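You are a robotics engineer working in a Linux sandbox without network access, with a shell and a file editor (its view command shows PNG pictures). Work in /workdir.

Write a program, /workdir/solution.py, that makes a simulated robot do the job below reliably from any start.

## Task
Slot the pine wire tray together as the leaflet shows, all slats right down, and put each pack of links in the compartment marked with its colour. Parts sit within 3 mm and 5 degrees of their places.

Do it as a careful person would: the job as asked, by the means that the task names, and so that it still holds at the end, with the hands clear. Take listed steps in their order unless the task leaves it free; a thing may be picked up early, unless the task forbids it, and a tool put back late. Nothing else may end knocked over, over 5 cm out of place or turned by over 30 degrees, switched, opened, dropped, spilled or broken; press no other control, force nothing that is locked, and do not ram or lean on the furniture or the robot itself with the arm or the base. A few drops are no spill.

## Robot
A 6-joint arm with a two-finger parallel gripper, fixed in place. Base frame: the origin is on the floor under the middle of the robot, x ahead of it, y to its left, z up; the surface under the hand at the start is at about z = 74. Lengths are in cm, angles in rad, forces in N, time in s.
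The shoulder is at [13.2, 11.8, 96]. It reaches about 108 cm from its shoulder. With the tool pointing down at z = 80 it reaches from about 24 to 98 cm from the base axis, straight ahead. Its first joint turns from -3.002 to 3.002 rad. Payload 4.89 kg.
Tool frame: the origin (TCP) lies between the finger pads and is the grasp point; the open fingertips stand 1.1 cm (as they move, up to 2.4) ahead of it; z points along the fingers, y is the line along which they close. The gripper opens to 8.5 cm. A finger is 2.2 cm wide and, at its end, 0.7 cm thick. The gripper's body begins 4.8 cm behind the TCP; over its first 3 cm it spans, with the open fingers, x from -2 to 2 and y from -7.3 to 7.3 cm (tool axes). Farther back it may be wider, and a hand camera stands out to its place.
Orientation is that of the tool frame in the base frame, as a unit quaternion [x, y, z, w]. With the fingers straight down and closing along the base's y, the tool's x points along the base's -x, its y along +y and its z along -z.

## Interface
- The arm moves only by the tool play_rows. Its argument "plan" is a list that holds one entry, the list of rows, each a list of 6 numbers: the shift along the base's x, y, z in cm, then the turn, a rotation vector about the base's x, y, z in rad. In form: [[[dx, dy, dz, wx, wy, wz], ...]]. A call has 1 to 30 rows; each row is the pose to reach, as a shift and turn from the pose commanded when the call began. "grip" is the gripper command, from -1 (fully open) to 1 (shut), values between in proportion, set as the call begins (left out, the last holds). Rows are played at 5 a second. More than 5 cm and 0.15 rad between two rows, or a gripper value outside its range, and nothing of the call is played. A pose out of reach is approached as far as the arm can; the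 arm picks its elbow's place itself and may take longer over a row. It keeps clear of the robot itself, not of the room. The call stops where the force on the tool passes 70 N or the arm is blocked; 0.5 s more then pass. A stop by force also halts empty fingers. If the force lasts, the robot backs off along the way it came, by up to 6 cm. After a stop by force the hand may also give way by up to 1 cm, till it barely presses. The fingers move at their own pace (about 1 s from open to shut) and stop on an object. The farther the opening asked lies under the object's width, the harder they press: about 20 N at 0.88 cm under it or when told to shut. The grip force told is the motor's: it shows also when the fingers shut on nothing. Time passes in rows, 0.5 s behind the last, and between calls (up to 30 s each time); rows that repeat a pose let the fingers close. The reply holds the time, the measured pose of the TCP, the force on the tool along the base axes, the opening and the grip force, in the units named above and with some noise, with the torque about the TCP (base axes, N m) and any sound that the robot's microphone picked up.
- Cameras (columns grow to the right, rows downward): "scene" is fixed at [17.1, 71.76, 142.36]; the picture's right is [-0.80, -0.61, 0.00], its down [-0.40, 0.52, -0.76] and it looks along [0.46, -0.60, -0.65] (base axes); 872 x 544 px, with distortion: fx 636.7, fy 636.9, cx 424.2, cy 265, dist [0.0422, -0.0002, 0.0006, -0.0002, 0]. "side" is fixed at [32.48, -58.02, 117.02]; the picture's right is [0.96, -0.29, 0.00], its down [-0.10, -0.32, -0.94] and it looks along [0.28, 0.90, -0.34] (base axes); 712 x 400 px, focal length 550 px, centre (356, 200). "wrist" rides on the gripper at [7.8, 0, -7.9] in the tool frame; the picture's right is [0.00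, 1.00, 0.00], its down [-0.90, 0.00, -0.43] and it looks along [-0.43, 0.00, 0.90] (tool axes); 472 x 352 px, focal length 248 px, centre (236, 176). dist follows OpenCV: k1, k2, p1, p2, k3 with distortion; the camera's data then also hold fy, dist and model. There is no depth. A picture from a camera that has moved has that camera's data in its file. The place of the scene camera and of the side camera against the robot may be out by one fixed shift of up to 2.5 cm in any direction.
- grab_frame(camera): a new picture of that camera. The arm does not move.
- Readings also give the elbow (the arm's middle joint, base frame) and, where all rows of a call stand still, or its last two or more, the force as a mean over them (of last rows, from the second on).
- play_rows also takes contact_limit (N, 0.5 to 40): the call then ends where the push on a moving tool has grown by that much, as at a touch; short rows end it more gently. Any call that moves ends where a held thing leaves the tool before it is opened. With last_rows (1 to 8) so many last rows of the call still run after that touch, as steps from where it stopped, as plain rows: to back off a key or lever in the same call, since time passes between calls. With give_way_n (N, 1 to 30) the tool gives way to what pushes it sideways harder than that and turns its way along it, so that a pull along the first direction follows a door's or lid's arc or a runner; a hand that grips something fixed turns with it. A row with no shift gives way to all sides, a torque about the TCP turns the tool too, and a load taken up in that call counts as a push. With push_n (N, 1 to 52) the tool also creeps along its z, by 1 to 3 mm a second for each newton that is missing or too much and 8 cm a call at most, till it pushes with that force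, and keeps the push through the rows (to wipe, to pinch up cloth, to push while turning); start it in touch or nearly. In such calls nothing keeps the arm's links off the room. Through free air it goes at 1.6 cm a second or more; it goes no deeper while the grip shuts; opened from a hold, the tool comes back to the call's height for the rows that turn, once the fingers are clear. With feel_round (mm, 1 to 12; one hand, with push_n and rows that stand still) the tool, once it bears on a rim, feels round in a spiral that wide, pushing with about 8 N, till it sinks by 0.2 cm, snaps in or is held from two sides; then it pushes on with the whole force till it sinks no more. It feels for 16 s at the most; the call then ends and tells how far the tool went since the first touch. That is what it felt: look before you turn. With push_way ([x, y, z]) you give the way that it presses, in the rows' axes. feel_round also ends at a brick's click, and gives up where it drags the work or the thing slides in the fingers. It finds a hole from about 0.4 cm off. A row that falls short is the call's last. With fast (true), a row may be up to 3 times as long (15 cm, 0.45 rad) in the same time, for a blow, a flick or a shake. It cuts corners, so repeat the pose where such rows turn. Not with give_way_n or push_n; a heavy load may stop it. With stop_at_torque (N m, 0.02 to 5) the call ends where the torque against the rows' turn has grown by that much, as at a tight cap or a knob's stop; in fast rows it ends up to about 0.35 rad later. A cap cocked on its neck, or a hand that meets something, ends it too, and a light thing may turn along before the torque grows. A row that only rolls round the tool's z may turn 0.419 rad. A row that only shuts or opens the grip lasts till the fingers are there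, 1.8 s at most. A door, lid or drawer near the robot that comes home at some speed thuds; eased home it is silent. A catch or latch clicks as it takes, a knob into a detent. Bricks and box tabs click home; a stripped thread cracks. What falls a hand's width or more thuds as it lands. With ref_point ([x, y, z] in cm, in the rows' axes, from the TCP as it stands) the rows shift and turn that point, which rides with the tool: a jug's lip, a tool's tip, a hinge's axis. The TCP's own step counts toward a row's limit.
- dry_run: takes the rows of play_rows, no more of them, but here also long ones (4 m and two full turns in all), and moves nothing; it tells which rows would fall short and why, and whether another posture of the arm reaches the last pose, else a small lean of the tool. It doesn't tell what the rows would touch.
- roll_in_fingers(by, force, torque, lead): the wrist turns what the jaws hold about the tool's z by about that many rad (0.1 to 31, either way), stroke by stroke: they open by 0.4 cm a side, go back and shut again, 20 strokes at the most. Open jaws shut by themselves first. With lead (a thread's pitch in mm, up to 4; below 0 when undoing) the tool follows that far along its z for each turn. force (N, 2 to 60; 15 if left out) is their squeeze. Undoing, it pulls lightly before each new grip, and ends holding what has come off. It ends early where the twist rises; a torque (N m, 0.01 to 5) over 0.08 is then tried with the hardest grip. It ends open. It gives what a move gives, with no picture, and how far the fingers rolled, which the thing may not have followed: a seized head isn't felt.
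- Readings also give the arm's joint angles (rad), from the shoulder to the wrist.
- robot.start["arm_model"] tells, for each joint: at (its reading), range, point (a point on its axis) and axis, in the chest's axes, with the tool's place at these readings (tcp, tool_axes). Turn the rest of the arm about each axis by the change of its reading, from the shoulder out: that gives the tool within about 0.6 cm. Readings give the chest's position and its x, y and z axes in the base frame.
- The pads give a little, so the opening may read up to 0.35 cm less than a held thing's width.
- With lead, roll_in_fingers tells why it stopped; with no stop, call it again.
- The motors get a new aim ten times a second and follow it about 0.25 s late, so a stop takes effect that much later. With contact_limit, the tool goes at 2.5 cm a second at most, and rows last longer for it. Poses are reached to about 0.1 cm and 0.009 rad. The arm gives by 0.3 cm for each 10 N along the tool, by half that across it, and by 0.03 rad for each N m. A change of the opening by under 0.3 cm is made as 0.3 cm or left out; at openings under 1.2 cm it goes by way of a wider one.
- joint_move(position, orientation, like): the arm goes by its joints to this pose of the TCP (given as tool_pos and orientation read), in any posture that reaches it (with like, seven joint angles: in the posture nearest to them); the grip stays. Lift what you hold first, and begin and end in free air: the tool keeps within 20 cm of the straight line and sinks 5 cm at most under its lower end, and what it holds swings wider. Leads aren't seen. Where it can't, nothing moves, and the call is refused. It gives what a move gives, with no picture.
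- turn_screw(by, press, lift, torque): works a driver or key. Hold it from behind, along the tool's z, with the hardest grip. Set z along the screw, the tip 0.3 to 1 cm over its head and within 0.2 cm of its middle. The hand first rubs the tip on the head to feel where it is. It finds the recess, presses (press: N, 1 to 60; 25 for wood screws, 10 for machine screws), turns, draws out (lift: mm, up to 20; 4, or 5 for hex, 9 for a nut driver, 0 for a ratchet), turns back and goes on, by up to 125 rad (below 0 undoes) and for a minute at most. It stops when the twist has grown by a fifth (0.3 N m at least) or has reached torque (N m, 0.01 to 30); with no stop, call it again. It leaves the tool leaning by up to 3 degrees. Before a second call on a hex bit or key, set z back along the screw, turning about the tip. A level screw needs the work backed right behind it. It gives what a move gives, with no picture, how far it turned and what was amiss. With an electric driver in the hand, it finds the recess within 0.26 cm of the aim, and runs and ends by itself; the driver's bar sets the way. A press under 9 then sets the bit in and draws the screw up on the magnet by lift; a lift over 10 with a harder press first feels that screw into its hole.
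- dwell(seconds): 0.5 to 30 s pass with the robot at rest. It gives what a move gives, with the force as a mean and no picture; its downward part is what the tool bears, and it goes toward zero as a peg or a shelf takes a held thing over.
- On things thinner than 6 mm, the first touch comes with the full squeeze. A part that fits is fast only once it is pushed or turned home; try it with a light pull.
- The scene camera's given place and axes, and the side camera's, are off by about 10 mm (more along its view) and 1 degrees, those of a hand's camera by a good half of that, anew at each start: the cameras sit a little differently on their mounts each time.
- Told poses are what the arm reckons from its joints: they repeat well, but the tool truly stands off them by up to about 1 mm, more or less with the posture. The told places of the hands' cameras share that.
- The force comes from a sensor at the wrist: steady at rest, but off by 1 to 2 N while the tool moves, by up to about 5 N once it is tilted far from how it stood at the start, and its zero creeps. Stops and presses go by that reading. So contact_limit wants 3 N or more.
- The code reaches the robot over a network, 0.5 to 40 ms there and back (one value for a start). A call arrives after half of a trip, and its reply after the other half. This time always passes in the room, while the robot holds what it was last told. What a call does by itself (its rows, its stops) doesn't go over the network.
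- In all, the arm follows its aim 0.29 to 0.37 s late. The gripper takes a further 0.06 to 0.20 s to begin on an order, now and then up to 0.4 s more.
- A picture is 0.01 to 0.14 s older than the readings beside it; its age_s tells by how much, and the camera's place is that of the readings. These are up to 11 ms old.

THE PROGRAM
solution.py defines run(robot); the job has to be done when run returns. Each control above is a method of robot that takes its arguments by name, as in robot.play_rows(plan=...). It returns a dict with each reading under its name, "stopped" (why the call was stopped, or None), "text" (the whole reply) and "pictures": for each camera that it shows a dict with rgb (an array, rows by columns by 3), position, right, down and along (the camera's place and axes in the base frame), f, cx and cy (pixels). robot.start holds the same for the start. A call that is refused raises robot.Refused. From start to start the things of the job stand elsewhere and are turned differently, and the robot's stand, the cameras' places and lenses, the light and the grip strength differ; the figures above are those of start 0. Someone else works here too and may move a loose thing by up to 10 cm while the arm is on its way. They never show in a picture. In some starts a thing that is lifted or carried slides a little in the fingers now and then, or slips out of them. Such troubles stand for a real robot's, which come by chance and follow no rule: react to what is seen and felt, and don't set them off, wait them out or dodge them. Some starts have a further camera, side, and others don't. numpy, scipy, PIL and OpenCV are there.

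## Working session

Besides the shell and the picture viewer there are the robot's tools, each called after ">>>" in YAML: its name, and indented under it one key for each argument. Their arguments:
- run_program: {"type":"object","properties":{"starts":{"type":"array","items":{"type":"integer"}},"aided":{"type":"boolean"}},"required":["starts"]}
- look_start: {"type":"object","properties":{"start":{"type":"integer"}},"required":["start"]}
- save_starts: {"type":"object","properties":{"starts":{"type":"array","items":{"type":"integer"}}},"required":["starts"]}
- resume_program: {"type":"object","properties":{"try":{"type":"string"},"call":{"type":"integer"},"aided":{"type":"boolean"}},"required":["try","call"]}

Start 0 reads:
t: 0.0
tool_pos: [59.23, -16.89, 100.16]
orientation: [0.0, 1.0, 0.0, 0.001]
contact_force: [0.0, 0.0, 0.0]
moment: [0.0, 0.0, 0.0]
grip_width: 8.51
gripper_force: 0.1
joint angles: [-0.55, 0.175, 0.0, 1.747, 1.923, 1.571, -0.55]
elbow: [12.71, -3.29, 137.9]
chest position: [0.03, -0.01, 96.02]
chest axes: [[1.0, 0.0004, 0.0], [-0.0004, 1.0, 0.0], [0.0, 0.0, 1.0]]
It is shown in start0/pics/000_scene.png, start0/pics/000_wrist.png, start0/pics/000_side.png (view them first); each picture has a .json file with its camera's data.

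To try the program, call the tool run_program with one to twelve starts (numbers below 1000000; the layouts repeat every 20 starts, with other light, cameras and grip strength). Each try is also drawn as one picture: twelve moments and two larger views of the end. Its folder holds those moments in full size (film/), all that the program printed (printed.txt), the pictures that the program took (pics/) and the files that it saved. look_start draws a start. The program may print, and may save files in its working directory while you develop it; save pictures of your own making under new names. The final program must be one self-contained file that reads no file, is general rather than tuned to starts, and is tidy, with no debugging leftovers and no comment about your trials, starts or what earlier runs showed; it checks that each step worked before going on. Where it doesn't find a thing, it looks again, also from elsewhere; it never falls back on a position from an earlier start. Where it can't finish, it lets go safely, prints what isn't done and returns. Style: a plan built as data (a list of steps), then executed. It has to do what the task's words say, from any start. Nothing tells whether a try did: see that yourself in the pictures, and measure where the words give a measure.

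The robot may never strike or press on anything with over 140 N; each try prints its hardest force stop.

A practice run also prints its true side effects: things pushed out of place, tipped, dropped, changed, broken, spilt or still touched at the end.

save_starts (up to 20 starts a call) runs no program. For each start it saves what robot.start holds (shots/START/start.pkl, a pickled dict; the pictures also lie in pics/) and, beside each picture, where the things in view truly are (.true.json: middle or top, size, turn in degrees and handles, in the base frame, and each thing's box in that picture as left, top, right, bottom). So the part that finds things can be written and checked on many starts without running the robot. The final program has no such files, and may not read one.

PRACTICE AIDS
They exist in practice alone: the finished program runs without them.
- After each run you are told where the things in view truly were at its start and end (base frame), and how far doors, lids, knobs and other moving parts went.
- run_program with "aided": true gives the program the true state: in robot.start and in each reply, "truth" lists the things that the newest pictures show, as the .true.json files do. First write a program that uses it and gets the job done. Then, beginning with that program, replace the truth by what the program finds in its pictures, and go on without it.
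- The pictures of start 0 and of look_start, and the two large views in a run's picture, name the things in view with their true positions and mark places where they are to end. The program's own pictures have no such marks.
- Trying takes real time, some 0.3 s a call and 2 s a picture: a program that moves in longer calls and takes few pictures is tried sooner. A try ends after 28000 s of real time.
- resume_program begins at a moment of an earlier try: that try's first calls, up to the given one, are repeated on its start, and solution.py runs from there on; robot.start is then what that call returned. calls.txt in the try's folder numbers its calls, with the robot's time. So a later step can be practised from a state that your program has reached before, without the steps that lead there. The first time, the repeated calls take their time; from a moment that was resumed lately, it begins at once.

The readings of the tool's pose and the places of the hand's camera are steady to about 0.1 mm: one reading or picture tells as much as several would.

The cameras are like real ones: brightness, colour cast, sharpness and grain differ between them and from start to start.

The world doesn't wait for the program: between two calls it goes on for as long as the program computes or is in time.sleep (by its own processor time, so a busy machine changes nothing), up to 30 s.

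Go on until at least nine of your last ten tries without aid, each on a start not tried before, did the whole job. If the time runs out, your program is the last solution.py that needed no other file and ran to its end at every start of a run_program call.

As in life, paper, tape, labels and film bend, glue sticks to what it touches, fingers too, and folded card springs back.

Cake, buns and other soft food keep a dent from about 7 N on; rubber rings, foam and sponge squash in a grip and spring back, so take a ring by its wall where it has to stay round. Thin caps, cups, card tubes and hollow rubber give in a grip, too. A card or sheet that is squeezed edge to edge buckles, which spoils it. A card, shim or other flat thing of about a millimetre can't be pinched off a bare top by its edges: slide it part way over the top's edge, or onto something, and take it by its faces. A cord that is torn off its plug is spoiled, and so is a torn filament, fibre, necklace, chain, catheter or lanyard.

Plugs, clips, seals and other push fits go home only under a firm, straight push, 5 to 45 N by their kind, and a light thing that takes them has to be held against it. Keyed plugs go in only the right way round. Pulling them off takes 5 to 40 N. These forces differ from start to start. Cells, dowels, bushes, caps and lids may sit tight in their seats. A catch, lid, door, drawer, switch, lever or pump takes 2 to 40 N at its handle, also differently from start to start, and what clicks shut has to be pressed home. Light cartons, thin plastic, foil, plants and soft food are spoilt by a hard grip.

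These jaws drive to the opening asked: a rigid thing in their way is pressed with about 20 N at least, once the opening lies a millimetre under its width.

```bash
cd /workdir; ls -laR . | head -50; cat start0/pics/*.json
```

```text
.:
total 16
drwxr-xr-x  4 agent agent 4096 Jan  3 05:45 .
drwxr-xr-x 22 root  root  4096 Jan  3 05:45 ..
drwxr-xr-x  2 agent agent 4096 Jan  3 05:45 pics
drwxr-xr-x  3 agent agent 4096 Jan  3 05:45 start0

./pics:
total 8
drwxr-xr-x 2 agent agent 4096 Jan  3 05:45 .
drwxr-xr-x 4 agent agent 4096 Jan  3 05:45 ..

./start0:
total 12
drwxr-xr-x 3 agent agent 4096 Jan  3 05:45 .
drwxr-xr-x 4 agent agent 4096 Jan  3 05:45 ..
drwxr-xr-x 2 agent agent 4096 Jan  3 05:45 pics

./start0/pics:
total 1320
drwxr-xr-x 2 agent agent   4096 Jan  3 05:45 .
drwxr-xr-x 3 agent agent   4096 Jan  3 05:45 ..
-rw-r--r-- 1 agent agent    274 Jan  1  1970 000_scene.json
-rw-r--r-- 1 agent agent 701253 Jan  1  1970 000_scene.png
-rw-r--r-- 1 agent agent    196 Jan  1  1970 000_side.json
-rw-r--r-- 1 agent agent 379154 Jan  1  1970 000_side.png
-rw-r--r-- 1 agent agent    192 Jan  1  1970 000_wrist.json
-rw-r--r-- 1 agent agent 245391 Jan  1  1970 000_wrist.png
{"position": [17.1, 71.76, 142.36], "right": [-0.7955, -0.606, 0.0], "down": [-0.3964, 0.5203, -0.7564], "along": [0.4584, -0.6017, -0.6541], "f": 636.7, "cx": 424.2, "cy": 265.0, "fy": 636.9, "dist": [0.0422, -0.0002, 0.0006, -0.0002, 0], "model": "radial", "age_s": 0.031}{"position": [32.48, -58.02, 117.02], "right": [0.9563, -0.2924, 0.0], "down": [-0.0993, -0.3248, -0.9405], "along": [0.275, 0.8994, -0.3397], "f": 549.5, "cx": 356.0, "cy": 200.0, "age_s": 0.026}{"position": [51.43, -16.93, 108.03], "right": [-0.0014, 1.0, -0.0003], "down": [0.902, 0.0013, 0.4317], "along": [0.4317, 0.0003, -0.902], "f": 248.2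, "cx": 236.0, "cy": 176.0, "age_s": 0.03}
```

View /workdir/start0/pics/000_scene.png

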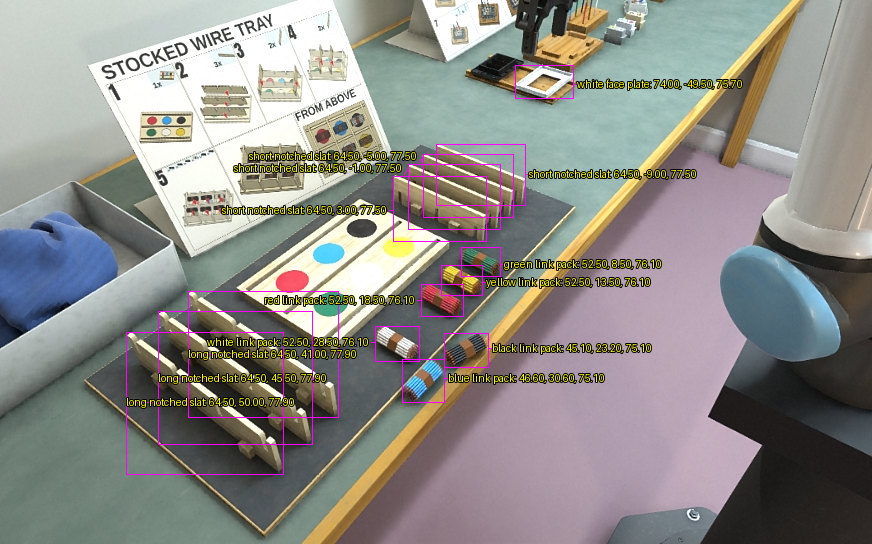

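View /workdir/start0/pics/000_wrist.png

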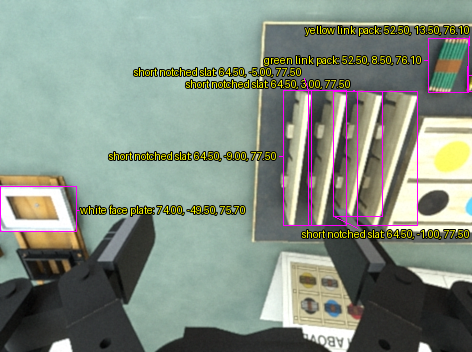

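View /workdir/start0/pics/000_side.png

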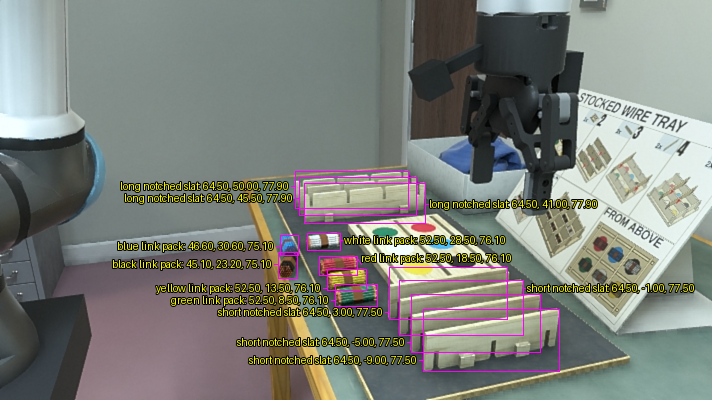

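>>> save_starts:
  starts: [0,1,2,3,4,5,6,7,8,9,10,11,12,13,14,15,16,17,18,19]

```text
shots/0: start.pkl, pics/000_scene.true.json, pics/000_wrist.true.json, pics/000_side.true.json
shots/1: start.pkl, pics/000_scene.true.json, pics/000_wrist.true.json, pics/000_side.true.json
shots/2: start.pkl, pics/000_scene.true.json, pics/000_wrist.true.json, pics/000_side.true.json
shots/3: start.pkl, pics/000_scene.true.json, pics/000_wrist.true.json, pics/000_side.true.json
shots/4: start.pkl, pics/000_scene.true.json, pics/000_wrist.true.json, pics/000_side.true.json
shots/5: start.pkl, pics/000_scene.true.json, pics/000_wrist.true.json, pics/000_side.true.json
shots/6: start.pkl, pics/000_scene.true.json, pics/000_wrist.true.json, pics/000_side.true.json
shots/7: start.pkl, pics/000_scene.true.json, pics/000_wrist.true.json, pics/000_side.true.json
shots/8: start.pkl, pics/000_scene.true.json, pics/000_wrist.true.json, pics/000_side.true.json
shots/9: start.pkl, pics/000_scene.true.json, pics/000_wrist.true.json, pics/000_side.true.json
shots/10: start.pkl, pics/000_scene.true.json, pics/000_wrist.true.json, pics/000_side.true.json
shots/11: start.pkl, pics/000_scene.true.json, pics/000_wrist.true.json, pics/000_side.true.json
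shots/12: start.pkl, pics/000_scene.true.json, pics/000_wrist.true.json, pics/000_side.true.json
shots/13: start.pkl, pics/000_scene.true.json, pics/000_wrist.true.json, pics/000_side.true.json
shots/14: start.pkl, pics/000_scene.true.json, pics/000_wrist.true.json, pics/000_side.true.json
shots/15: start.pkl, pics/000_scene.true.json, pics/000_wrist.true.json, pics/000_side.true.json
shots/16: start.pkl, pics/000_scene.true.json, pics/000_wrist.true.json, pics/000_side.true.json
shots/17: start.pkl, pics/000_scene.true.json, pics/000_wrist.true.json, pics/000_side.true.json
shots/18: start.pkl, pics/000_scene.true.json, pics/000_wrist.true.json, pics/000_side.true.json
shots/19: start.pkl, pics/000_scene.true.json, pics/000_wrist.true.json, pics/000_side.true.json
```

```bash
cd /workdir; ls -R shots | head -40; cat shots/0/pics/*scene.true.json; nproc; python3 -V; python3 -c "import cv2,scipy,numpy;print(cv2.__version__,scipy.__version__,numpy.__version__)"; pip list 2>/dev/null
```

```text
shots:
0
1
10
11
12
13
14
15
16
17
18
19
2
3
4
5
6
7
8
9

shots/0:
pics
start.pkl

shots/0/pics:
000_scene.json
000_scene.png
000_scene.true.json
000_side.json
000_side.png
000_side.true.json
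000_wrist.json
000_wrist.png
000_wrist.true.json

shots/1:
pics
start.pkl
{"time_s": 0.0, "things": [{"name": "long notched slat", "centre": [64.5, 41.0, 77.9], "size": [25.4, 0.6, 5.8], "yaw": 0.0, "tilt": 0, "foot_top_z": [75.0, 80.8], "box": [188, 291, 338, 417]}, {"name": "long notched slat", "centre": [64.5, 45.5, 77.9], "size": [25.4, 0.6, 5.8], "yaw": 0.0, "tilt": 0, "foot_top_z": [75.0, 80.8], "box": [158, 311, 312, 444]}, {"name": "long notched slat", "centre": [64.5, 50.0, 77.9], "size": [25.4, 0.6, 5.8], "yaw": 0.0, "tilt": 0, "foot_top_z": [75.0, 80.8], "box": [126, 332, 283, 474]}, {"name": "short notched slat", "centre": [64.5, 3.0, 77.5], "size": [0.6, 17.8, 5.0], "yaw": -90.0, "tilt": 0, "foot_top_z": [75.0, 80.0], "box": [393, 176, 486, 241]}, {"name": "short notched slat", "centre": [64.5, -1.0, 77.5], "size": [0.6, 17.8, 5.0], "yaw": -90.0, "tilt": 0, "foot_top_z": [75.0, 80.0], "box": [408, 164, 500, 229]}, {"name": "short notched slat", "centre": [64.5, -5.0, 77.5], "size": [0.6, 17.8, 5.0], "yaw": -90.0, "tilt": 0, "foot_top_z": [75.0, 80.0], "box": [423, 154, 513, 217]}, {"name": "short notched slat", "centre": [64.5, -9.0, 77.5], "size": [0.6, 17.8, 5.0], "yaw": -90.0, "tilt": 0, "foot_top_z": [75.0, 80.0], "box": [436, 144, 525, 205]}, {"name": "red link pack", "centre": [52.5, 18.5, 76.1], "size": [5.8, 2.6, 2.2], "yaw": 0.0, "tilt": 0, "foot_top_z": [75.0, 77.2], "box": [421, 284, 463, 316]}, {"name": "blue link pack", "centre": [46.6, 30.6, 75.1], "size": [5.8, 2.6, 2.2], "yaw": 89.0, "tilt": 0, "foot_top_z": [74.0, 76.2], "box": [402, 359, 444, 402]}, {"name": "black link pack", "centre": [45.1, 23.2, 75.1], "size": [5.8, 2.6, 2.2], "yaw": 71.0, "tilt": 0, "foot_top_z": [74.0, 76.2], "box": [444, 333, 488, 367]}, {"name": "green link pack", "centre":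 [52.5, 8.5, 76.1], "size": [5.8, 2.6, 2.2], "yaw": 0.0, "tilt": 0, "foot_top_z": [75.0, 77.2], "box": [461, 247, 500, 276]}, {"name": "white link pack", "centre": [52.5, 28.5, 76.1], "size": [5.8, 2.6, 2.2], "yaw": 0.0, "tilt": 0, "foot_top_z": [75.0, 77.2], "box": [375, 326, 419, 361]}, {"name": "yellow link pack", "centre": [52.5, 13.5, 76.1], "size": [5.8, 2.6, 2.2], "yaw": 0.0, "tilt": 0, "foot_top_z": [75.0, 77.2], "box": [441, 265, 482, 295]}, {"name": "white face plate", "centre": [74.0, -49.5, 75.7], "size": [11.8, 7.9, 0.9], "yaw": -90.0, "tilt": 0, "foot_top_z": [75.3, 76.2], "box": [515, 65, 573, 98]}]}2
Python 3.13.15
4.12.0 1.16.1 2.3.5
```

```bash
cd /workdir; cat > show.py <<'E'
import pickle,json,numpy as np
for s in range(20):
    d=pickle.load(open(f'shots/{s}/start.pkl','rb'))
    if s==0:
        for k,v in d.items():
            if k!='pictures': print(k,v)
        for c,p in d['pictures'].items(): print(c,{k:(v if k!='rgb' else v.shape) for k,v in p.items()})
    print('=====',s,d['tool_pos'],d['orientation'],d['chest position'] if 'chest position' in d else '',{c:(p['position'],p['rgb'].shape,p['f']) for c,p in d['pictures'].items()})
    T={}
    for c in ('scene','side','wrist'):
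        for t in json.load(open(f'shots/{s}/pics/000_{c}.true.json'))['things']:
            T[(t['name'],tuple(t.get('centre',[])))]=t
    for t in T.values(): print('  ',t['name'],t.get('centre'),t.get('size'),t.get('yaw'),t.get('tilt'))
E
python3 show.py
```

```text
stopped None
text t: 0.0
tool_pos: [59.23, -16.89, 100.16]
orientation: [0.0, 1.0, 0.0, 0.001]
contact_force: [0.0, 0.0, 0.0]
moment: [0.0, 0.0, 0.0]
grip_width: 8.51
gripper_force: 0.1
joint angles: [-0.55, 0.175, 0.0, 1.747, 1.923, 1.571, -0.55]
elbow: [12.71, -3.29, 137.9]
chest position: [0.03, -0.01, 96.02]
chest axes: [[1.0, 0.0004, 0.0], [-0.0004, 1.0, 0.0], [0.0, 0.0, 1.0]]
t 0.0
tool_pos [59.23, -16.89, 100.16]
orientation [0.0, 1.0, 0.0, 0.001]
contact_force [0.0, 0.0, 0.0]
moment [0.0, 0.0, 0.0]
grip_width 8.51
gripper_force 0.1
joint angles [-0.55, 0.175, 0.0, 1.747, 1.923, 1.571, -0.55]
elbow [12.71, -3.29, 137.9]
chest position [0.03, -0.01, 96.02]
chest axes [[1.0, 0.0004, 0.0], [-0.0004, 1.0, 0.0], [0.0, 0.0, 1.0]]
arm_model {'at': [-0.55013, 0.17488, 0.0, 1.74777, 1.92388, 1.57045, -0.55013], 'range': [[-2.96706, 2.96706], [-1.65806, 1.95477], [0.0, 0.0], [0.03491, 2.86234], [-1.15192, 4.76475], [-2.96706, 2.96706], [-3.05433, 3.05433]], 'point': [[6.0, 0.0, 0.0], [13.21, 11.76, 0.0], [13.21, 11.76, 0.0], [12.67, -3.27, 41.85], [44.04, -22.51, 28.34], [50.68, -11.68, 28.34], [59.22, -16.91, 18.35]], 'axis': [[0.0, 0.0, 1.0], [0.5227, 0.8525, 0.0], [0.0, 0.0, 0.0], [0.5227, 0.8525, 0.0], [-0.5227, -0.8525, 0.0], [-0.8525, 0.5227, -0.0011], [0.0011, -0.0003, -1.0]], 'slides': [False, False, False, False, False, False, False], 'tcp': [59.23, -16.91, 4.15], 'tool_axes': [[-1.0, -0.0001, -0.0011], [-0.0001, 1.0, -0.0003], [0.0011, -0.0003, -1.0]]}
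scene {'position': array([ 17.1 ,  71.76, 142.36]), 'right': array([-0.7955, -0.606 ,  0.    ]), 'down': array([-0.3964,  0.5203, -0.7564]), 'along': array([ 0.4584, -0.6017, -0.6541]), 'f': 636.7, 'cx': 424.2, 'cy': 265.0, 'fy': 636.9, 'dist': array([ 0.0422, -0.0002,  0.0006, -0.0002,  0.    ]), 'model': 'radial', 'age_s': 0.031, 'rgb': (544, 872, 3)}
wrist {'position': array([ 51.43, -16.93, 108.03]), 'right': array([-1.4e-03,  1.0e+00, -3.0e-04]), 'down': array([0.902 , 0.0013, 0.4317]), 'along': array([ 4.317e-01,  3.000e-04, -9.020e-01]), 'f': 248.2, 'cx': 236.0, 'cy': 176.0, 'age_s': 0.03, 'rgb': (352, 472, 3)}
side {'position': array([ 32.48, -58.02, 117.02]), 'right': array([ 0.9563, -0.2924,  0.    ]), 'down': array([-0.0993, -0.3248, -0.9405]), 'along': array([ 0.275 ,  0.8994, -0.3397]), 'f': 549.5, 'cx': 356.0, 'cy': 200.0, 'age_s': 0.026, 'rgb': (400, 712, 3)}
===== 0 [59.23, -16.89, 100.16] [0.0, 1.0, 0.0, 0.001] [0.03, -0.01, 96.02] {'scene': (array([ 17.1 ,  71.76, 142.36]), (544, 872, 3), 636.7), 'wrist': (array([ 51.43, -16.93, 108.03]), (352, 472, 3), 248.2), 'side': (array([ 32.48, -58.02, 117.02]), (400, 712, 3), 549.5)}
   long notched slat [64.5, 41.0, 77.9] [25.4, 0.6, 5.8] 0.0 0
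   long notched slat [64.5, 45.5, 77.9] [25.4, 0.6, 5.8] 0.0 0
   long notched slat [64.5, 50.0, 77.9] [25.4, 0.6, 5.8] 0.0 0
   short notched slat [64.5, 3.0, 77.5] [0.6, 17.8, 5.0] -90.0 0
   short notched slat [64.5, -1.0, 77.5] [0.6, 17.8, 5.0] -90.0 0
   short notched slat [64.5, -5.0, 77.5] [0.6, 17.8, 5.0] -90.0 0
   short notched slat [64.5, -9.0, 77.5] [0.6, 17.8, 5.0] -90.0 0
   red link pack [52.5, 18.5, 76.1] [5.8, 2.6, 2.2] 0.0 0
   blue link pack [46.6, 30.6, 75.1] [5.8, 2.6, 2.2] 89.0 0
   black link pack [45.1, 23.2, 75.1] [5.8, 2.6, 2.2] 71.0 0
   green link pack [52.5, 8.5, 76.1] [5.8, 2.6, 2.2] 0.0 0
   white link pack [52.5, 28.5, 76.1] [5.8, 2.6, 2.2] 0.0 0
   yellow link pack [52.5, 13.5, 76.1] [5.8, 2.6, 2.2] 0.0 0
   white face plate [74.0, -49.5, 75.7] [11.8, 7.9, 0.9] -90.0 0
===== 1 [63.71, -1.72, 105.86] [0.0, 1.0, 0.001, 0.0] [-0.0, -0.0, 96.02] {'scene': (array([ -0.86,  66.56, 183.68]), (544, 872, 3), 735.5), 'wrist': (array([ 56.01,  -1.79, 113.82]), (352, 472, 3), 248.2), 'side': (array([  6.72,  81.11, 108.4 ]), (400, 712, 3), 549.5)}
   long notched slat [69.5, 41.0, 77.9] [25.4, 0.6, 5.8] 0.0 0
   long notched slat [69.5, 45.5, 77.9] [25.4, 0.6, 5.8] 0.0 0
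   long notched slat [69.5, 50.0, 77.9] [25.4, 0.6, 5.8] 0.0 0
   short notched slat [69.5, 3.0, 77.5] [0.6, 17.8, 5.0] -90.0 0
   short notched slat [69.5, -1.0, 77.5] [0.6, 17.8, 5.0] -90.0 0
   short notched slat [69.5, -5.0, 77.5] [0.6, 17.8, 5.0] -90.0 0
   short notched slat [69.5, -9.0, 77.5] [0.6, 17.8, 5.0] -90.0 0
   red link pack [57.5, 18.5, 76.1] [5.8, 2.6, 2.2] 0.0 0
   blue link pack [53.1, 34.8, 76.1] [5.8, 2.6, 2.2] 55.0 0
   black link pack [51.3, 22.0, 75.1] [5.8, 2.6, 2.2] 83.0 0
   green link pack [57.5, 8.5, 76.1] [5.8, 2.6, 2.2] 0.0 0
   white link pack [57.5, 28.5, 76.1] [5.8, 2.6, 2.2] 0.0 0
   yellow link pack [57.5, 13.5, 76.1] [5.8, 2.6, 2.2] 0.0 0
   grooved pine floor [73.0, 21.0, 75.7] [26.6, 18.4, 1.4] -90.0 0
   tray kit board [69.5, 21.0, 75.3] [70.0, 33.0, 2.6] -90.0 0
===== 2 [25.92, 42.3, 105.59] [-0.001, 1.0, -0.001, 0.0] [-0.0, -0.01, 95.99] {'scene': (array([ 44.88, -17.01, 164.15]), (544, 872, 3), 694.6), 'wrist': (array([ 18.23,  42.27, 113.55]), (352, 472, 3), 248.2), 'side': (array([ 30.34, 107.57, 119.45]), (400, 712, 3), 549.5)}
   long notched slat [74.5, 51.0, 77.9] [25.4, 0.6, 5.8] 0.0 0
   long notched slat [74.5, 55.5, 77.9] [25.4, 0.6, 5.8] 0.0 0
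   long notched slat [74.5, 60.0, 77.9] [25.4, 0.6, 5.8] 0.0 0
   short notched slat [74.5, 13.0, 77.5] [0.6, 17.8, 5.0] -90.0 0
   short notched slat [74.5, 9.0, 77.5] [0.6, 17.8, 5.0] -90.0 0
   short notched slat [74.5, 5.0, 77.5] [0.6, 17.8, 5.0] -90.0 0
   short notched slat [74.5, 1.0, 77.5] [0.6, 17.8, 5.0] -90.0 0
   red link pack [62.5, 28.5, 76.1] [5.8, 2.6, 2.2] 0.0 0
   blue link pack [63.2, 45.6, 76.1] [5.8, 2.6, 2.2] 129.0 0
   black link pack [55.6, 35.4, 75.1] [5.8, 2.6, 2.2] -91.0 0
   green link pack [62.5, 18.5, 76.1] [5.8, 2.6, 2.2] 0.0 0
   white link pack [62.5, 38.5, 76.1] [5.8, 2.6, 2.2] 0.0 0
   yellow link pack [62.5, 23.5, 76.1] [5.8, 2.6, 2.2] 0.0 0
===== 3 [48.64, 38.65, 107.41] [0.0, 1.0, -0.001, -0.001] [-0.01, -0.0, 96.01] {'scene': (array([  6.67, -29.71, 183.03]), (544, 872, 3), 735.5), 'wrist': (array([ 40.95,  38.61, 115.37]), (352, 472, 3), 248.2), 'side': (array([ 33.51, -89.39, 120.1 ]), (400, 712, 3), 549.5)}
   long notched slat [69.5, 41.0, 77.9] [25.4, 0.6, 5.8] 0.0 0
   long notched slat [69.5, 45.5, 77.9] [25.4, 0.6, 5.8] 0.0 0
   long notched slat [69.5, 50.0, 77.9] [25.4, 0.6, 5.8] 0.0 0
   short notched slat [69.5, 3.0, 77.5] [0.6, 17.8, 5.0] -90.0 0
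   short notched slat [69.5, -1.0, 77.5] [0.6, 17.8, 5.0] -90.0 0
   short notched slat [69.5, -5.0, 77.5] [0.6, 17.8, 5.0] -90.0 0
   short notched slat [69.5, -9.0, 77.5] [0.6, 17.8, 5.0] -90.0 0
   red link pack [57.5, 18.5, 76.1] [5.8, 2.6, 2.2] 0.0 0
   blue link pack [51.4, 33.9, 75.7] [5.8, 2.6, 2.2] 154.0 15
   black link pack [57.5, 23.5, 76.1] [5.8, 2.6, 2.2] 0.0 0
   green link pack [57.5, 8.5, 76.1] [5.8, 2.6, 2.2] 0.0 0
   white link pack [57.5, 28.5, 76.1] [5.8, 2.6, 2.2] 0.0 0
   yellow link pack [57.5, 13.5, 76.1] [5.8, 2.6, 2.2] 0.0 0
   tray kit board [69.5, 21.0, 75.3] [70.0, 33.0, 2.6] -90.0 0
   grooved pine floor [73.0, 21.0, 75.7] [26.6, 18.4, 1.4] -90.0 0
===== 4 [38.57, 40.4, 101.65] [-0.001, 1.0, 0.0, -0.001] [-0.03, -0.0, 95.99] {'scene': (array([ 39.84, -43.41, 142.96]), (544, 872, 3), 682.7), 'wrist': (array([ 30.9 ,  40.36, 109.6 ]), (352, 472, 3), 248.2), 'side': (array([ 19.69,  90.97, 114.15]), (400, 712, 3), 549.5)}
   long notched slat [69.5, 41.0, 77.9] [25.4, 0.6, 5.8] 0.0 0
   long notched slat [69.5, 45.5, 77.9] [25.4, 0.6, 5.8] 0.0 0
   long notched slat [69.5, 50.0, 77.9] [25.4, 0.6, 5.8] 0.0 0
   short notched slat [69.5, 3.0, 77.5] [0.6, 17.8, 5.0] -90.0 0
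   short notched slat [69.5, -1.0, 77.5] [0.6, 17.8, 5.0] -90.0 0
   short notched slat [69.5, -5.0, 77.5] [0.6, 17.8, 5.0] -90.0 0
   short notched slat [69.5, -9.0, 77.5] [0.6, 17.8, 5.0] -90.0 0
   red link pack [57.5, 18.5, 76.1] [5.8, 2.6, 2.2] 0.0 0
   blue link pack [57.5, 33.5, 76.1] [5.8, 2.6, 2.2] 0.0 0
   black link pack [50.5, 26.4, 75.1] [5.8, 2.6, 2.2] -86.0 0
   green link pack [57.5, 8.5, 76.1] [5.8, 2.6, 2.2] 0.0 0
   white link pack [57.5, 28.5, 76.1] [5.8, 2.6, 2.2] 0.0 0
   yellow link pack [57.5, 13.5, 76.1] [5.8, 2.6, 2.2] 0.0 0
===== 5 [57.18, -24.57, 108.81] [-0.001, 1.0, -0.001, 0.0] [-0.0, 0.01, 96.0] {'scene': (array([ 41.06,  85.62, 176.28]), (544, 872, 3), 735.5), 'wrist': (array([ 49.5 , -24.61, 116.75]), (352, 472, 3), 248.2), 'side': (array([ 18.36,  68.57, 115.01]), (400, 712, 3), 549.5)}
   long notched slat [79.5, 31.0, 77.9] [25.4, 0.6, 5.8] 0.0 0
   long notched slat [79.5, 35.5, 77.9] [25.4, 0.6, 5.8] 0.0 0
   long notched slat [79.5, 40.0, 77.9] [25.4, 0.6, 5.8] 0.0 0
   short notched slat [79.5, -7.0, 77.5] [0.6, 17.8, 5.0] -90.0 0
   short notched slat [79.5, -11.0, 77.5] [0.6, 17.8, 5.0] -90.0 0
   short notched slat [79.5, -15.0, 77.5] [0.6, 17.8, 5.0] -90.0 0
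   short notched slat [79.5, -19.0, 77.5] [0.6, 17.8, 5.0] -90.0 0
   red link pack [67.5, 8.5, 76.1] [5.8, 2.6, 2.2] 0.0 0
   blue link pack [66.6, 26.8, 76.1] [5.8, 2.6, 2.2] -173.0 0
   black link pack [60.5, 11.2, 75.1] [5.8, 2.6, 2.2] 112.0 0
   green link pack [65.5, -1.5, 76.1] [5.8, 2.6, 2.2] -154.0 0
   white link pack [68.8, 16.3, 76.1] [5.8, 2.6, 2.2] 58.0 0
   yellow link pack [67.5, 3.5, 76.1] [5.8, 2.6, 2.2] 0.0 0
===== 6 [47.12, -24.31, 101.84] [0.0, 1.0, 0.0, 0.0] [0.01, -0.0, 95.99] {'scene': (array([ 43.57,  78.8 , 132.49]), (544, 872, 3), 629.9), 'wrist': (array([ 39.43, -24.33, 109.77]), (352, 472, 3), 248.2), 'side': (array([ 20.35, -57.81, 120.95]), (400, 712, 3), 549.5)}
   long notched slat [69.5, 31.0, 77.9] [25.4, 0.6, 5.8] 0.0 0
   long notched slat [69.5, 35.5, 77.9] [25.4, 0.6, 5.8] 0.0 0
   long notched slat [69.5, 40.0, 77.9] [25.4, 0.6, 5.8] 0.0 0
   short notched slat [69.5, -7.0, 77.5] [0.6, 17.8, 5.0] -90.0 0
   short notched slat [69.5, -11.0, 77.5] [0.6, 17.8, 5.0] -90.0 0
   short notched slat [69.5, -15.0, 77.5] [0.6, 17.8, 5.0] -90.0 0
   short notched slat [69.5, -19.0, 77.5] [0.6, 17.8, 5.0] -90.0 0
   red link pack [57.5, 8.5, 76.1] [5.8, 2.6, 2.2] 0.0 0
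   blue link pack [56.3, 27.0, 76.1] [5.8, 2.6, 2.2] 13.0 0
   black link pack [50.4, 11.1, 75.1] [5.8, 2.6, 2.2] -90.0 60
   green link pack [50.7, -1.0, 75.1] [5.8, 2.6, 2.2] -71.0 0
   white link pack [50.7, 18.3, 75.6] [5.8, 2.6, 2.2] 3.0 12
   yellow link pack [57.5, 3.5, 76.1] [5.8, 2.6, 2.2] 0.0 0
===== 7 [58.1, -24.09, 103.56] [-0.001, 1.0, -0.001, 0.0] [-0.01, -0.01, 96.01] {'scene': (array([  2.66,  98.26, 157.57]), (544, 872, 3), 735.5), 'wrist': (array([ 50.39, -24.16, 111.53]), (352, 472, 3), 248.2), 'side': (array([ 38.77, -61.4 , 122.81]), (400, 712, 3), 549.5)}
   long notched slat [69.5, 46.0, 77.9] [25.4, 0.6, 5.8] 0.0 0
   long notched slat [69.5, 50.5, 77.9] [25.4, 0.6, 5.8] 0.0 0
   long notched slat [69.5, 55.0, 77.9] [25.4, 0.6, 5.8] 0.0 0
   short notched slat [69.5, 8.0, 77.5] [0.6, 17.8, 5.0] -90.0 0
   short notched slat [69.5, 4.0, 77.5] [0.6, 17.8, 5.0] -90.0 0
   short notched slat [69.5, 0.0, 77.5] [0.6, 17.8, 5.0] -90.0 0
   short notched slat [69.5, -4.0, 77.5] [0.6, 17.8, 5.0] -90.0 0
   red link pack [57.5, 23.5, 76.1] [5.8, 2.6, 2.2] 0.0 0
   blue link pack [51.3, 40.5, 75.7] [5.8, 2.6, 2.2] -151.0 15
   black link pack [57.5, 28.5, 76.1] [5.8, 2.6, 2.2] 0.0 0
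   green link pack [52.3, 14.0, 75.9] [5.8, 2.6, 2.2] -163.0 19
   white link pack [57.5, 33.5, 76.1] [5.8, 2.6, 2.2] 0.0 0
   yellow link pack [50.0, 20.1, 75.1] [5.8, 2.6, 2.2] 89.0 60
   white face plate [79.0, -44.5, 75.7] [11.8, 7.9, 0.9] -90.0 0
===== 8 [36.71, 28.44, 105.36] [-0.001, 1.0, 0.0, 0.0] [-0.0, -0.0, 95.99] {'scene': (array([ 31.1 , -10.54, 158.23]), (544, 872, 3), 735.5), 'wrist': (array([ 29.03,  28.36, 113.3 ]), (352, 472, 3), 248.2), 'side': (array([ 16.6 , -37.01, 106.73]), (400, 712, 3), 549.5)}
   long notched slat [84.5, 46.0, 77.9] [25.4, 0.6, 5.8] 0.0 0
   long notched slat [84.5, 50.5, 77.9] [25.4, 0.6, 5.8] 0.0 0
   long notched slat [84.5, 55.0, 77.9] [25.4, 0.6, 5.8] 0.0 0
   short notched slat [84.5, 8.0, 77.5] [0.6, 17.8, 5.0] -90.0 0
   short notched slat [84.5, 4.0, 77.5] [0.6, 17.8, 5.0] -90.0 0
   short notched slat [84.5, 0.0, 77.5] [0.6, 17.8, 5.0] -90.0 0
   short notched slat [84.5, -4.0, 77.5] [0.6, 17.8, 5.0] -90.0 0
   red link pack [72.5, 23.5, 76.1] [5.8, 2.6, 2.2] 0.0 0
   blue link pack [70.5, 41.1, 76.1] [5.8, 2.6, 2.2] 75.0 0
   black link pack [72.5, 28.5, 76.1] [5.8, 2.6, 2.2] 0.0 0
   green link pack [72.5, 13.5, 76.1] [5.8, 2.6, 2.2] 0.0 0
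   white link pack [72.5, 33.5, 76.1] [5.8, 2.6, 2.2] 0.0 0
   yellow link pack [65.1, 20.3, 75.1] [5.8, 2.6, 2.2] -106.0 0
===== 9 [55.5, -22.98, 105.14] [0.0, 1.0, -0.001, 0.0] [0.01, -0.01, 96.01] {'scene': (array([ 31.49,  69.34, 139.61]), (544, 872, 3), 595.7), 'wrist': (array([ 47.82, -23.03, 113.06]), (352, 472, 3), 248.2), 'side': (array([  8.5 , -39.23, 123.87]), (400, 712, 3), 549.5)}
   long notched slat [69.5, 36.0, 77.9] [25.4, 0.6, 5.8] 0.0 0
   long notched slat [69.5, 40.5, 77.9] [25.4, 0.6, 5.8] 0.0 0
   long notched slat [69.5, 45.0, 77.9] [25.4, 0.6, 5.8] 0.0 0
   short notched slat [69.5, -2.0, 77.5] [0.6, 17.8, 5.0] -90.0 0
   short notched slat [69.5, -6.0, 77.5] [0.6, 17.8, 5.0] -90.0 0
   short notched slat [69.5, -10.0, 77.5] [0.6, 17.8, 5.0] -90.0 0
   short notched slat [69.5, -14.0, 77.5] [0.6, 17.8, 5.0] -90.0 0
   red link pack [57.5, 13.5, 76.1] [5.8, 2.6, 2.2] 0.0 0
   blue link pack [50.8, 28.8, 75.1] [5.8, 2.6, 2.2] -75.0 60
   black link pack [57.5, 18.5, 76.1] [5.8, 2.6, 2.2] 0.0 0
   green link pack [57.5, 3.5, 76.1] [5.8, 2.6, 2.2] 0.0 0
   white link pack [57.5, 23.5, 76.1] [5.8, 2.6, 2.2] 0.0 0
   yellow link pack [57.5, 8.5, 76.1] [5.8, 2.6, 2.2] 0.0 0
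===== 10 [34.1, 37.15, 104.61] [0.001, 1.0, -0.001, -0.001] [-0.0, 0.0, 96.01] {'scene': (array([ 12.46, -22.47, 133.61]), (544, 872, 3), 735.5), 'wrist': (array([ 26.45,  37.1 , 112.56]), (352, 472, 3), 248.2), 'side': (array([ 50.32,  93.47, 124.26]), (400, 712, 3), 489.9)}
   long notched slat [69.5, 41.0, 77.9] [25.4, 0.6, 5.8] 0.0 0
   long notched slat [69.5, 45.5, 77.9] [25.4, 0.6, 5.8] 0.0 0
   long notched slat [69.5, 50.0, 77.9] [25.4, 0.6, 5.8] 0.0 0
   short notched slat [69.5, 3.0, 77.5] [0.6, 17.8, 5.0] -90.0 0
   short notched slat [69.5, -1.0, 77.5] [0.6, 17.8, 5.0] -90.0 0
   short notched slat [69.5, -5.0, 77.5] [0.6, 17.8, 5.0] -90.0 0
   short notched slat [69.5, -9.0, 77.5] [0.6, 17.8, 5.0] -90.0 0
   red link pack [57.5, 18.5, 76.1] [5.8, 2.6, 2.2] 0.0 0
   blue link pack [50.2, 36.0, 75.1] [5.8, 2.6, 2.2] -86.0 0
   black link pack [57.5, 23.5, 76.1] [5.8, 2.6, 2.2] 0.0 0
   green link pack [56.0, 7.0, 76.1] [5.8, 2.6, 2.2] -19.0 0
   white link pack [53.8, 28.8, 76.1] [5.8, 2.6, 2.2] -27.0 0
   yellow link pack [57.5, 13.5, 76.1] [5.8, 2.6, 2.2] 0.0 0
===== 11 [53.81, 8.12, 102.69] [0.0, 1.0, 0.0, 0.0] [0.01, -0.01, 95.99] {'scene': (array([ 46.84,  79.72, 144.11]), (544, 872, 3), 626.4), 'wrist': (array([ 46.13,   8.05, 110.65]), (352, 472, 3), 248.2), 'side': (array([ 15.8 , -49.1 , 118.36]), (400, 712, 3), 549.5)}
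   long notched slat [69.5, 36.0, 77.9] [25.4, 0.6, 5.8] 0.0 0
   long notched slat [69.5, 40.5, 77.9] [25.4, 0.6, 5.8] 0.0 0
   long notched slat [69.5, 45.0, 77.9] [25.4, 0.6, 5.8] 0.0 0
   short notched slat [69.5, -2.0, 77.5] [0.6, 17.8, 5.0] -90.0 0
   short notched slat [69.5, -6.0, 77.5] [0.6, 17.8, 5.0] -90.0 0
   short notched slat [69.5, -10.0, 77.5] [0.6, 17.8, 5.0] -90.0 0
   short notched slat [69.5, -14.0, 77.5] [0.6, 17.8, 5.0] -90.0 0
   red link pack [51.5, 15.4, 75.1] [5.8, 2.6, 2.2] -95.0 0
   blue link pack [59.3, 28.5, 76.1] [5.8, 2.6, 2.2] -4.0 0
   black link pack [57.5, 18.5, 76.1] [5.8, 2.6, 2.2] 0.0 0
   green link pack [57.5, 3.5, 76.1] [5.8, 2.6, 2.2] 0.0 0
   white link pack [57.5, 23.5, 76.1] [5.8, 2.6, 2.2] 0.0 0
   yellow link pack [57.5, 8.5, 76.1] [5.8, 2.6, 2.2] 0.0 0
   tray kit board [69.5, 16.0, 75.3] [70.0, 33.0, 2.6] -90.0 0
   grooved pine floor [73.0, 16.0, 75.7] [26.6, 18.4, 1.4] -90.0 0
===== 12 [55.46, -7.32, 101.39] [-0.001, 1.0, 0.001, 0.0] [0.0, -0.02, 95.99] {'scene': (array([ 40.7 ,  79.98, 148.16]), (544, 872, 3), 654.5), 'wrist': (array([ 47.77,  -7.38, 109.31]), (352, 472, 3), 248.2), 'side': (array([ 29.2 , -53.49, 112.46]), (400, 712, 3), 549.5)}
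   long notched slat [79.5, 41.0, 77.9] [25.4, 0.6, 5.8] 0.0 0
   long notched slat [79.5, 45.5, 77.9] [25.4, 0.6, 5.8] 0.0 0
   long notched slat [79.5, 50.0, 77.9] [25.4, 0.6, 5.8] 0.0 0
   short notched slat [79.5, 3.0, 77.5] [0.6, 17.8, 5.0] -90.0 0
   short notched slat [79.5, -1.0, 77.5] [0.6, 17.8, 5.0] -90.0 0
   short notched slat [79.5, -5.0, 77.5] [0.6, 17.8, 5.0] -90.0 0
   short notched slat [79.5, -9.0, 77.5] [0.6, 17.8, 5.0] -90.0 0
   red link pack [67.5, 18.5, 76.1] [5.8, 2.6, 2.2] 0.0 0
   blue link pack [61.2, 35.2, 75.1] [5.8, 2.6, 2.2] 100.0 0
   black link pack [61.0, 25.0, 75.1] [5.8, 2.6, 2.2] -84.0 0
   green link pack [67.5, 8.5, 76.1] [5.8, 2.6, 2.2] 0.0 0
   white link pack [67.5, 28.5, 76.1] [5.8, 2.6, 2.2] 0.0 0
   yellow link pack [67.5, 13.5, 76.1] [5.8, 2.6, 2.2] 0.0 0
===== 13 [54.93, -15.4, 106.23] [0.0, 1.0, 0.0, 0.0] [0.01, 0.01, 96.0] {'scene': (array([ 57.97,  77.81, 143.25]), (544, 872, 3), 586.0), 'wrist': (array([ 47.23, -15.43, 114.17]), (352, 472, 3), 248.2), 'side': (array([  4.51, 108.34, 118.69]), (400, 712, 3), 549.5)}
   long notched slat [74.5, 36.0, 77.9] [25.4, 0.6, 5.8] 0.0 0
   long notched slat [74.5, 40.5, 77.9] [25.4, 0.6, 5.8] 0.0 0
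   long notched slat [74.5, 45.0, 77.9] [25.4, 0.6, 5.8] 0.0 0
   short notched slat [74.5, -2.0, 77.5] [0.6, 17.8, 5.0] -90.0 0
   short notched slat [74.5, -6.0, 77.5] [0.6, 17.8, 5.0] -90.0 0
   short notched slat [74.5, -10.0, 77.5] [0.6, 17.8, 5.0] -90.0 0
   short notched slat [74.5, -14.0, 77.5] [0.6, 17.8, 5.0] -90.0 0
   red link pack [62.5, 13.5, 76.1] [5.8, 2.6, 2.2] 0.0 0
   blue link pack [64.7, 30.7, 76.1] [5.8, 2.6, 2.2] -89.0 0
   black link pack [62.5, 18.5, 76.1] [5.8, 2.6, 2.2] 0.0 0
   green link pack [55.5, 4.0, 75.1] [5.8, 2.6, 2.2] -68.0 0
   white link pack [62.5, 23.5, 76.1] [5.8, 2.6, 2.2] 0.0 0
   yellow link pack [62.5, 8.5, 76.1] [5.8, 2.6, 2.2] 0.0 0
===== 14 [49.6, -3.95, 101.48] [0.001, 1.0, 0.0, 0.001] [0.02, -0.0, 96.02] {'scene': (array([ 50.22,  83.59, 132.68]), (544, 872, 3), 629.2), 'wrist': (array([ 41.86,  -3.97, 109.4 ]), (352, 472, 3), 248.2), 'side': (array([ 20.49, -46.2 , 121.48]), (400, 712, 3), 549.5)}
   long notched slat [69.5, 36.0, 77.9] [25.4, 0.6, 5.8] 0.0 0
   long notched slat [69.5, 40.5, 77.9] [25.4, 0.6, 5.8] 0.0 0
   long notched slat [69.5, 45.0, 77.9] [25.4, 0.6, 5.8] 0.0 0
   short notched slat [69.5, -2.0, 77.5] [0.6, 17.8, 5.0] -90.0 0
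   short notched slat [69.5, -6.0, 77.5] [0.6, 17.8, 5.0] -90.0 0
   short notched slat [69.5, -10.0, 77.5] [0.6, 17.8, 5.0] -90.0 0
   short notched slat [69.5, -14.0, 77.5] [0.6, 17.8, 5.0] -90.0 0
   red link pack [50.7, 14.7, 75.1] [5.8, 2.6, 2.2] -105.0 0
   blue link pack [57.5, 28.5, 76.1] [5.8, 2.6, 2.2] 0.0 0
   black link pack [58.7, 17.4, 76.1] [5.8, 2.6, 2.2] 155.0 0
   green link pack [56.6, 2.3, 76.1] [5.8, 2.6, 2.2] -120.0 0
   white link pack [57.5, 23.5, 76.1] [5.8, 2.6, 2.2] 0.0 0
   yellow link pack [57.5, 8.5, 76.1] [5.8, 2.6, 2.2] 0.0 0
   tray kit board [69.5, 16.0, 75.3] [70.0, 33.0, 2.6] -90.0 0
   grooved pine floor [73.0, 16.0, 75.7] [26.6, 18.4, 1.4] -90.0 0
===== 15 [46.72, -34.32, 102.96] [0.0, 1.0, 0.0, 0.0] [0.0, 0.0, 96.0] {'scene': (array([ 14.86,  39.68, 156.22]), (544, 872, 3), 672.6), 'wrist': (array([ 39.03, -34.38, 110.93]), (352, 472, 3), 248.2), 'side': (array([  9.96, -63.69, 114.43]), (400, 712, 3), 549.5)}
   long notched slat [64.5, 31.0, 77.9] [25.4, 0.6, 5.8] 0.0 0
   long notched slat [64.5, 35.5, 77.9] [25.4, 0.6, 5.8] 0.0 0
   long notched slat [64.5, 40.0, 77.9] [25.4, 0.6, 5.8] 0.0 0
   short notched slat [64.5, -7.0, 77.5] [0.6, 17.8, 5.0] -90.0 0
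   short notched slat [64.5, -11.0, 77.5] [0.6, 17.8, 5.0] -90.0 0
   short notched slat [64.5, -15.0, 77.5] [0.6, 17.8, 5.0] -90.0 0
   short notched slat [64.5, -19.0, 77.5] [0.6, 17.8, 5.0] -90.0 0
   red link pack [52.5, 8.5, 76.1] [5.8, 2.6, 2.2] 0.0 0
   blue link pack [46.4, 26.4, 75.7] [5.8, 2.6, 2.2] 45.0 16
   black link pack [52.5, 13.5, 76.1] [5.8, 2.6, 2.2] 0.0 0
   green link pack [52.5, -1.5, 76.1] [5.8, 2.6, 2.2] 0.0 0
   white link pack [45.8, 18.2, 75.1] [5.8, 2.6, 2.2] 107.0 0
   yellow link pack [52.5, 3.5, 76.1] [5.8, 2.6, 2.2] 0.0 0
===== 16 [55.95, -3.55, 106.13] [0.0, 1.0, 0.0, 0.0] [-0.0, 0.02, 95.99] {'scene': (array([ 35.85,  64.64, 153.41]), (544, 872, 3), 675.4), 'wrist': (array([ 48.27,  -3.59, 114.05]), (352, 472, 3), 248.2), 'side': (array([ 19.62, -37.7 , 118.09]), (400, 712, 3), 549.5)}
   long notched slat [84.5, 41.0, 77.9] [25.4, 0.6, 5.8] 0.0 0
   long notched slat [84.5, 45.5, 77.9] [25.4, 0.6, 5.8] 0.0 0
   long notched slat [84.5, 50.0, 77.9] [25.4, 0.6, 5.8] 0.0 0
   short notched slat [84.5, 3.0, 77.5] [0.6, 17.8, 5.0] -90.0 0
   short notched slat [84.5, -1.0, 77.5] [0.6, 17.8, 5.0] -90.0 0
   short notched slat [84.5, -5.0, 77.5] [0.6, 17.8, 5.0] -90.0 0
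   short notched slat [84.5, -9.0, 77.5] [0.6, 17.8, 5.0] -90.0 0
   red link pack [72.5, 18.5, 76.1] [5.8, 2.6, 2.2] 0.0 0
   blue link pack [68.1, 33.0, 76.1] [5.8, 2.6, 2.2] -177.0 0
   black link pack [72.5, 23.5, 76.1] [5.8, 2.6, 2.2] 0.0 0
   green link pack [72.5, 8.5, 76.1] [5.8, 2.6, 2.2] 0.0 0
   white link pack [72.5, 28.5, 76.1] [5.8, 2.6, 2.2] 0.0 0
   yellow link pack [66.8, 13.3, 75.8] [5.8, 2.6, 2.2] -25.0 16
===== 17 [55.78, 5.64, 102.83] [0.0, 1.0, 0.0, 0.0] [-0.03, -0.0, 95.99] {'scene': (array([ 32.02,  79.8 , 144.16]), (544, 872, 3), 679.7), 'wrist': (array([ 48.1 ,   5.58, 110.79]), (352, 472, 3), 248.2), 'side': (array([ 21.93, -55.66, 124.43]), (400, 712, 3), 549.5)}
   long notched slat [64.5, 36.0, 77.9] [25.4, 0.6, 5.8] 0.0 0
   long notched slat [64.5, 40.5, 77.9] [25.4, 0.6, 5.8] 0.0 0
   long notched slat [64.5, 45.0, 77.9] [25.4, 0.6, 5.8] 0.0 0
   short notched slat [64.5, -2.0, 77.5] [0.6, 17.8, 5.0] -90.0 0
   short notched slat [64.5, -6.0, 77.5] [0.6, 17.8, 5.0] -90.0 0
   short notched slat [64.5, -10.0, 77.5] [0.6, 17.8, 5.0] -90.0 0
   short notched slat [64.5, -14.0, 77.5] [0.6, 17.8, 5.0] -90.0 0
   red link pack [52.5, 13.5, 76.1] [5.8, 2.6, 2.2] 0.0 0
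   blue link pack [52.5, 28.5, 76.1] [5.8, 2.6, 2.2] 0.0 0
   black link pack [45.8, 21.9, 75.1] [5.8, 2.6, 2.2] 110.0 0
   green link pack [52.5, 3.5, 76.1] [5.8, 2.6, 2.2] 0.0 0
   white link pack [52.5, 23.5, 76.1] [5.8, 2.6, 2.2] 0.0 0
   yellow link pack [52.5, 8.5, 76.1] [5.8, 2.6, 2.2] 0.0 0
   tray kit board [64.5, 16.0, 75.3] [70.0, 33.0, 2.6] -90.0 0
   grooved pine floor [68.0, 16.0, 75.7] [26.6, 18.4, 1.4] -90.0 0
===== 18 [43.16, 30.74, 103.1] [-0.001, 1.0, 0.0, 0.0] [0.01, -0.01, 96.01] {'scene': (array([ 41.21, -19.54, 158.68]), (544, 872, 3), 638.8), 'wrist': (array([ 35.49,  30.68, 111.05]), (352, 472, 3), 248.2), 'side': (array([ -7.75, -60.34, 131.53]), (400, 712, 3), 549.5)}
   long notched slat [74.5, 41.0, 77.9] [25.4, 0.6, 5.8] 0.0 0
   long notched slat [74.5, 45.5, 77.9] [25.4, 0.6, 5.8] 0.0 0
   long notched slat [74.5, 50.0, 77.9] [25.4, 0.6, 5.8] 0.0 0
   short notched slat [74.5, 3.0, 77.5] [0.6, 17.8, 5.0] -90.0 0
   short notched slat [74.5, -1.0, 77.5] [0.6, 17.8, 5.0] -90.0 0
   short notched slat [74.5, -5.0, 77.5] [0.6, 17.8, 5.0] -90.0 0
   short notched slat [74.5, -9.0, 77.5] [0.6, 17.8, 5.0] -90.0 0
   red link pack [62.5, 18.5, 76.1] [5.8, 2.6, 2.2] 0.0 0
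   blue link pack [59.3, 34.8, 76.1] [5.8, 2.6, 2.2] 140.0 0
   black link pack [62.5, 23.5, 76.1] [5.8, 2.6, 2.2] 0.0 0
   green link pack [62.5, 8.5, 76.1] [5.8, 2.6, 2.2] 0.0 0
   white link pack [54.5, 27.7, 75.1] [5.8, 2.6, 2.2] 85.0 0
   yellow link pack [62.5, 13.5, 76.1] [5.8, 2.6, 2.2] 0.0 0
   tray kit board [74.5, 21.0, 75.3] [70.0, 33.0, 2.6] -90.0 0
===== 19 [55.47, -4.33, 102.94] [0.0, 1.0, 0.0, 0.0] [0.0, -0.0, 95.98] {'scene': (array([ 26.1 ,  79.92, 139.88]), (544, 872, 3), 692.2), 'wrist': (array([ 47.78,  -4.4 , 110.88]), (352, 472, 3), 248.2), 'side': (array([ 41.41, -64.66, 126.91]), (400, 712, 3), 549.5)}
   long notched slat [64.5, 36.0, 77.9] [25.4, 0.6, 5.8] 0.0 0
   long notched slat [64.5, 40.5, 77.9] [25.4, 0.6, 5.8] 0.0 0
   long notched slat [64.5, 45.0, 77.9] [25.4, 0.6, 5.8] 0.0 0
   short notched slat [64.5, -2.0, 77.5] [0.6, 17.8, 5.0] -90.0 0
   short notched slat [64.5, -6.0, 77.5] [0.6, 17.8, 5.0] -90.0 0
   short notched slat [64.5, -10.0, 77.5] [0.6, 17.8, 5.0] -90.0 0
   short notched slat [64.5, -14.0, 77.5] [0.6, 17.8, 5.0] -90.0 0
   red link pack [52.5, 13.5, 76.1] [5.8, 2.6, 2.2] 0.0 0
   blue link pack [51.2, 28.0, 76.1] [5.8, 2.6, 2.2] 107.0 0
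   black link pack [46.8, 19.2, 75.8] [5.8, 2.6, 2.2] -143.0 17
   green link pack [52.7, 2.5, 76.1] [5.8, 2.6, 2.2] -12.0 0
   white link pack [45.0, 26.4, 75.1] [5.8, 2.6, 2.2] 80.0 0
   yellow link pack [52.5, 8.5, 76.1] [5.8, 2.6, 2.2] 0.0 0
   tray kit board [64.5, 16.0, 75.3] [70.0, 33.0, 2.6] -90.0 0
   grooved pine floor [68.0, 16.0, 75.7] [26.6, 18.4, 1.4] -90.0 0
```

```bash
cd /workdir; mkdir -p v; python3 -c "
import cv2,numpy as np
for k in range(5):
    ims=[cv2.resize(cv2.imread(f'shots/{s}/pics/000_scene.png'),(872,544)) for s in range(4*k,4*k+4)]
    cv2.imwrite(f'v/sc{k}.png',np.vstack([np.hstack(ims[:2]),np.hstack(ims[2:])]))
"
```

```text
(no output)
```

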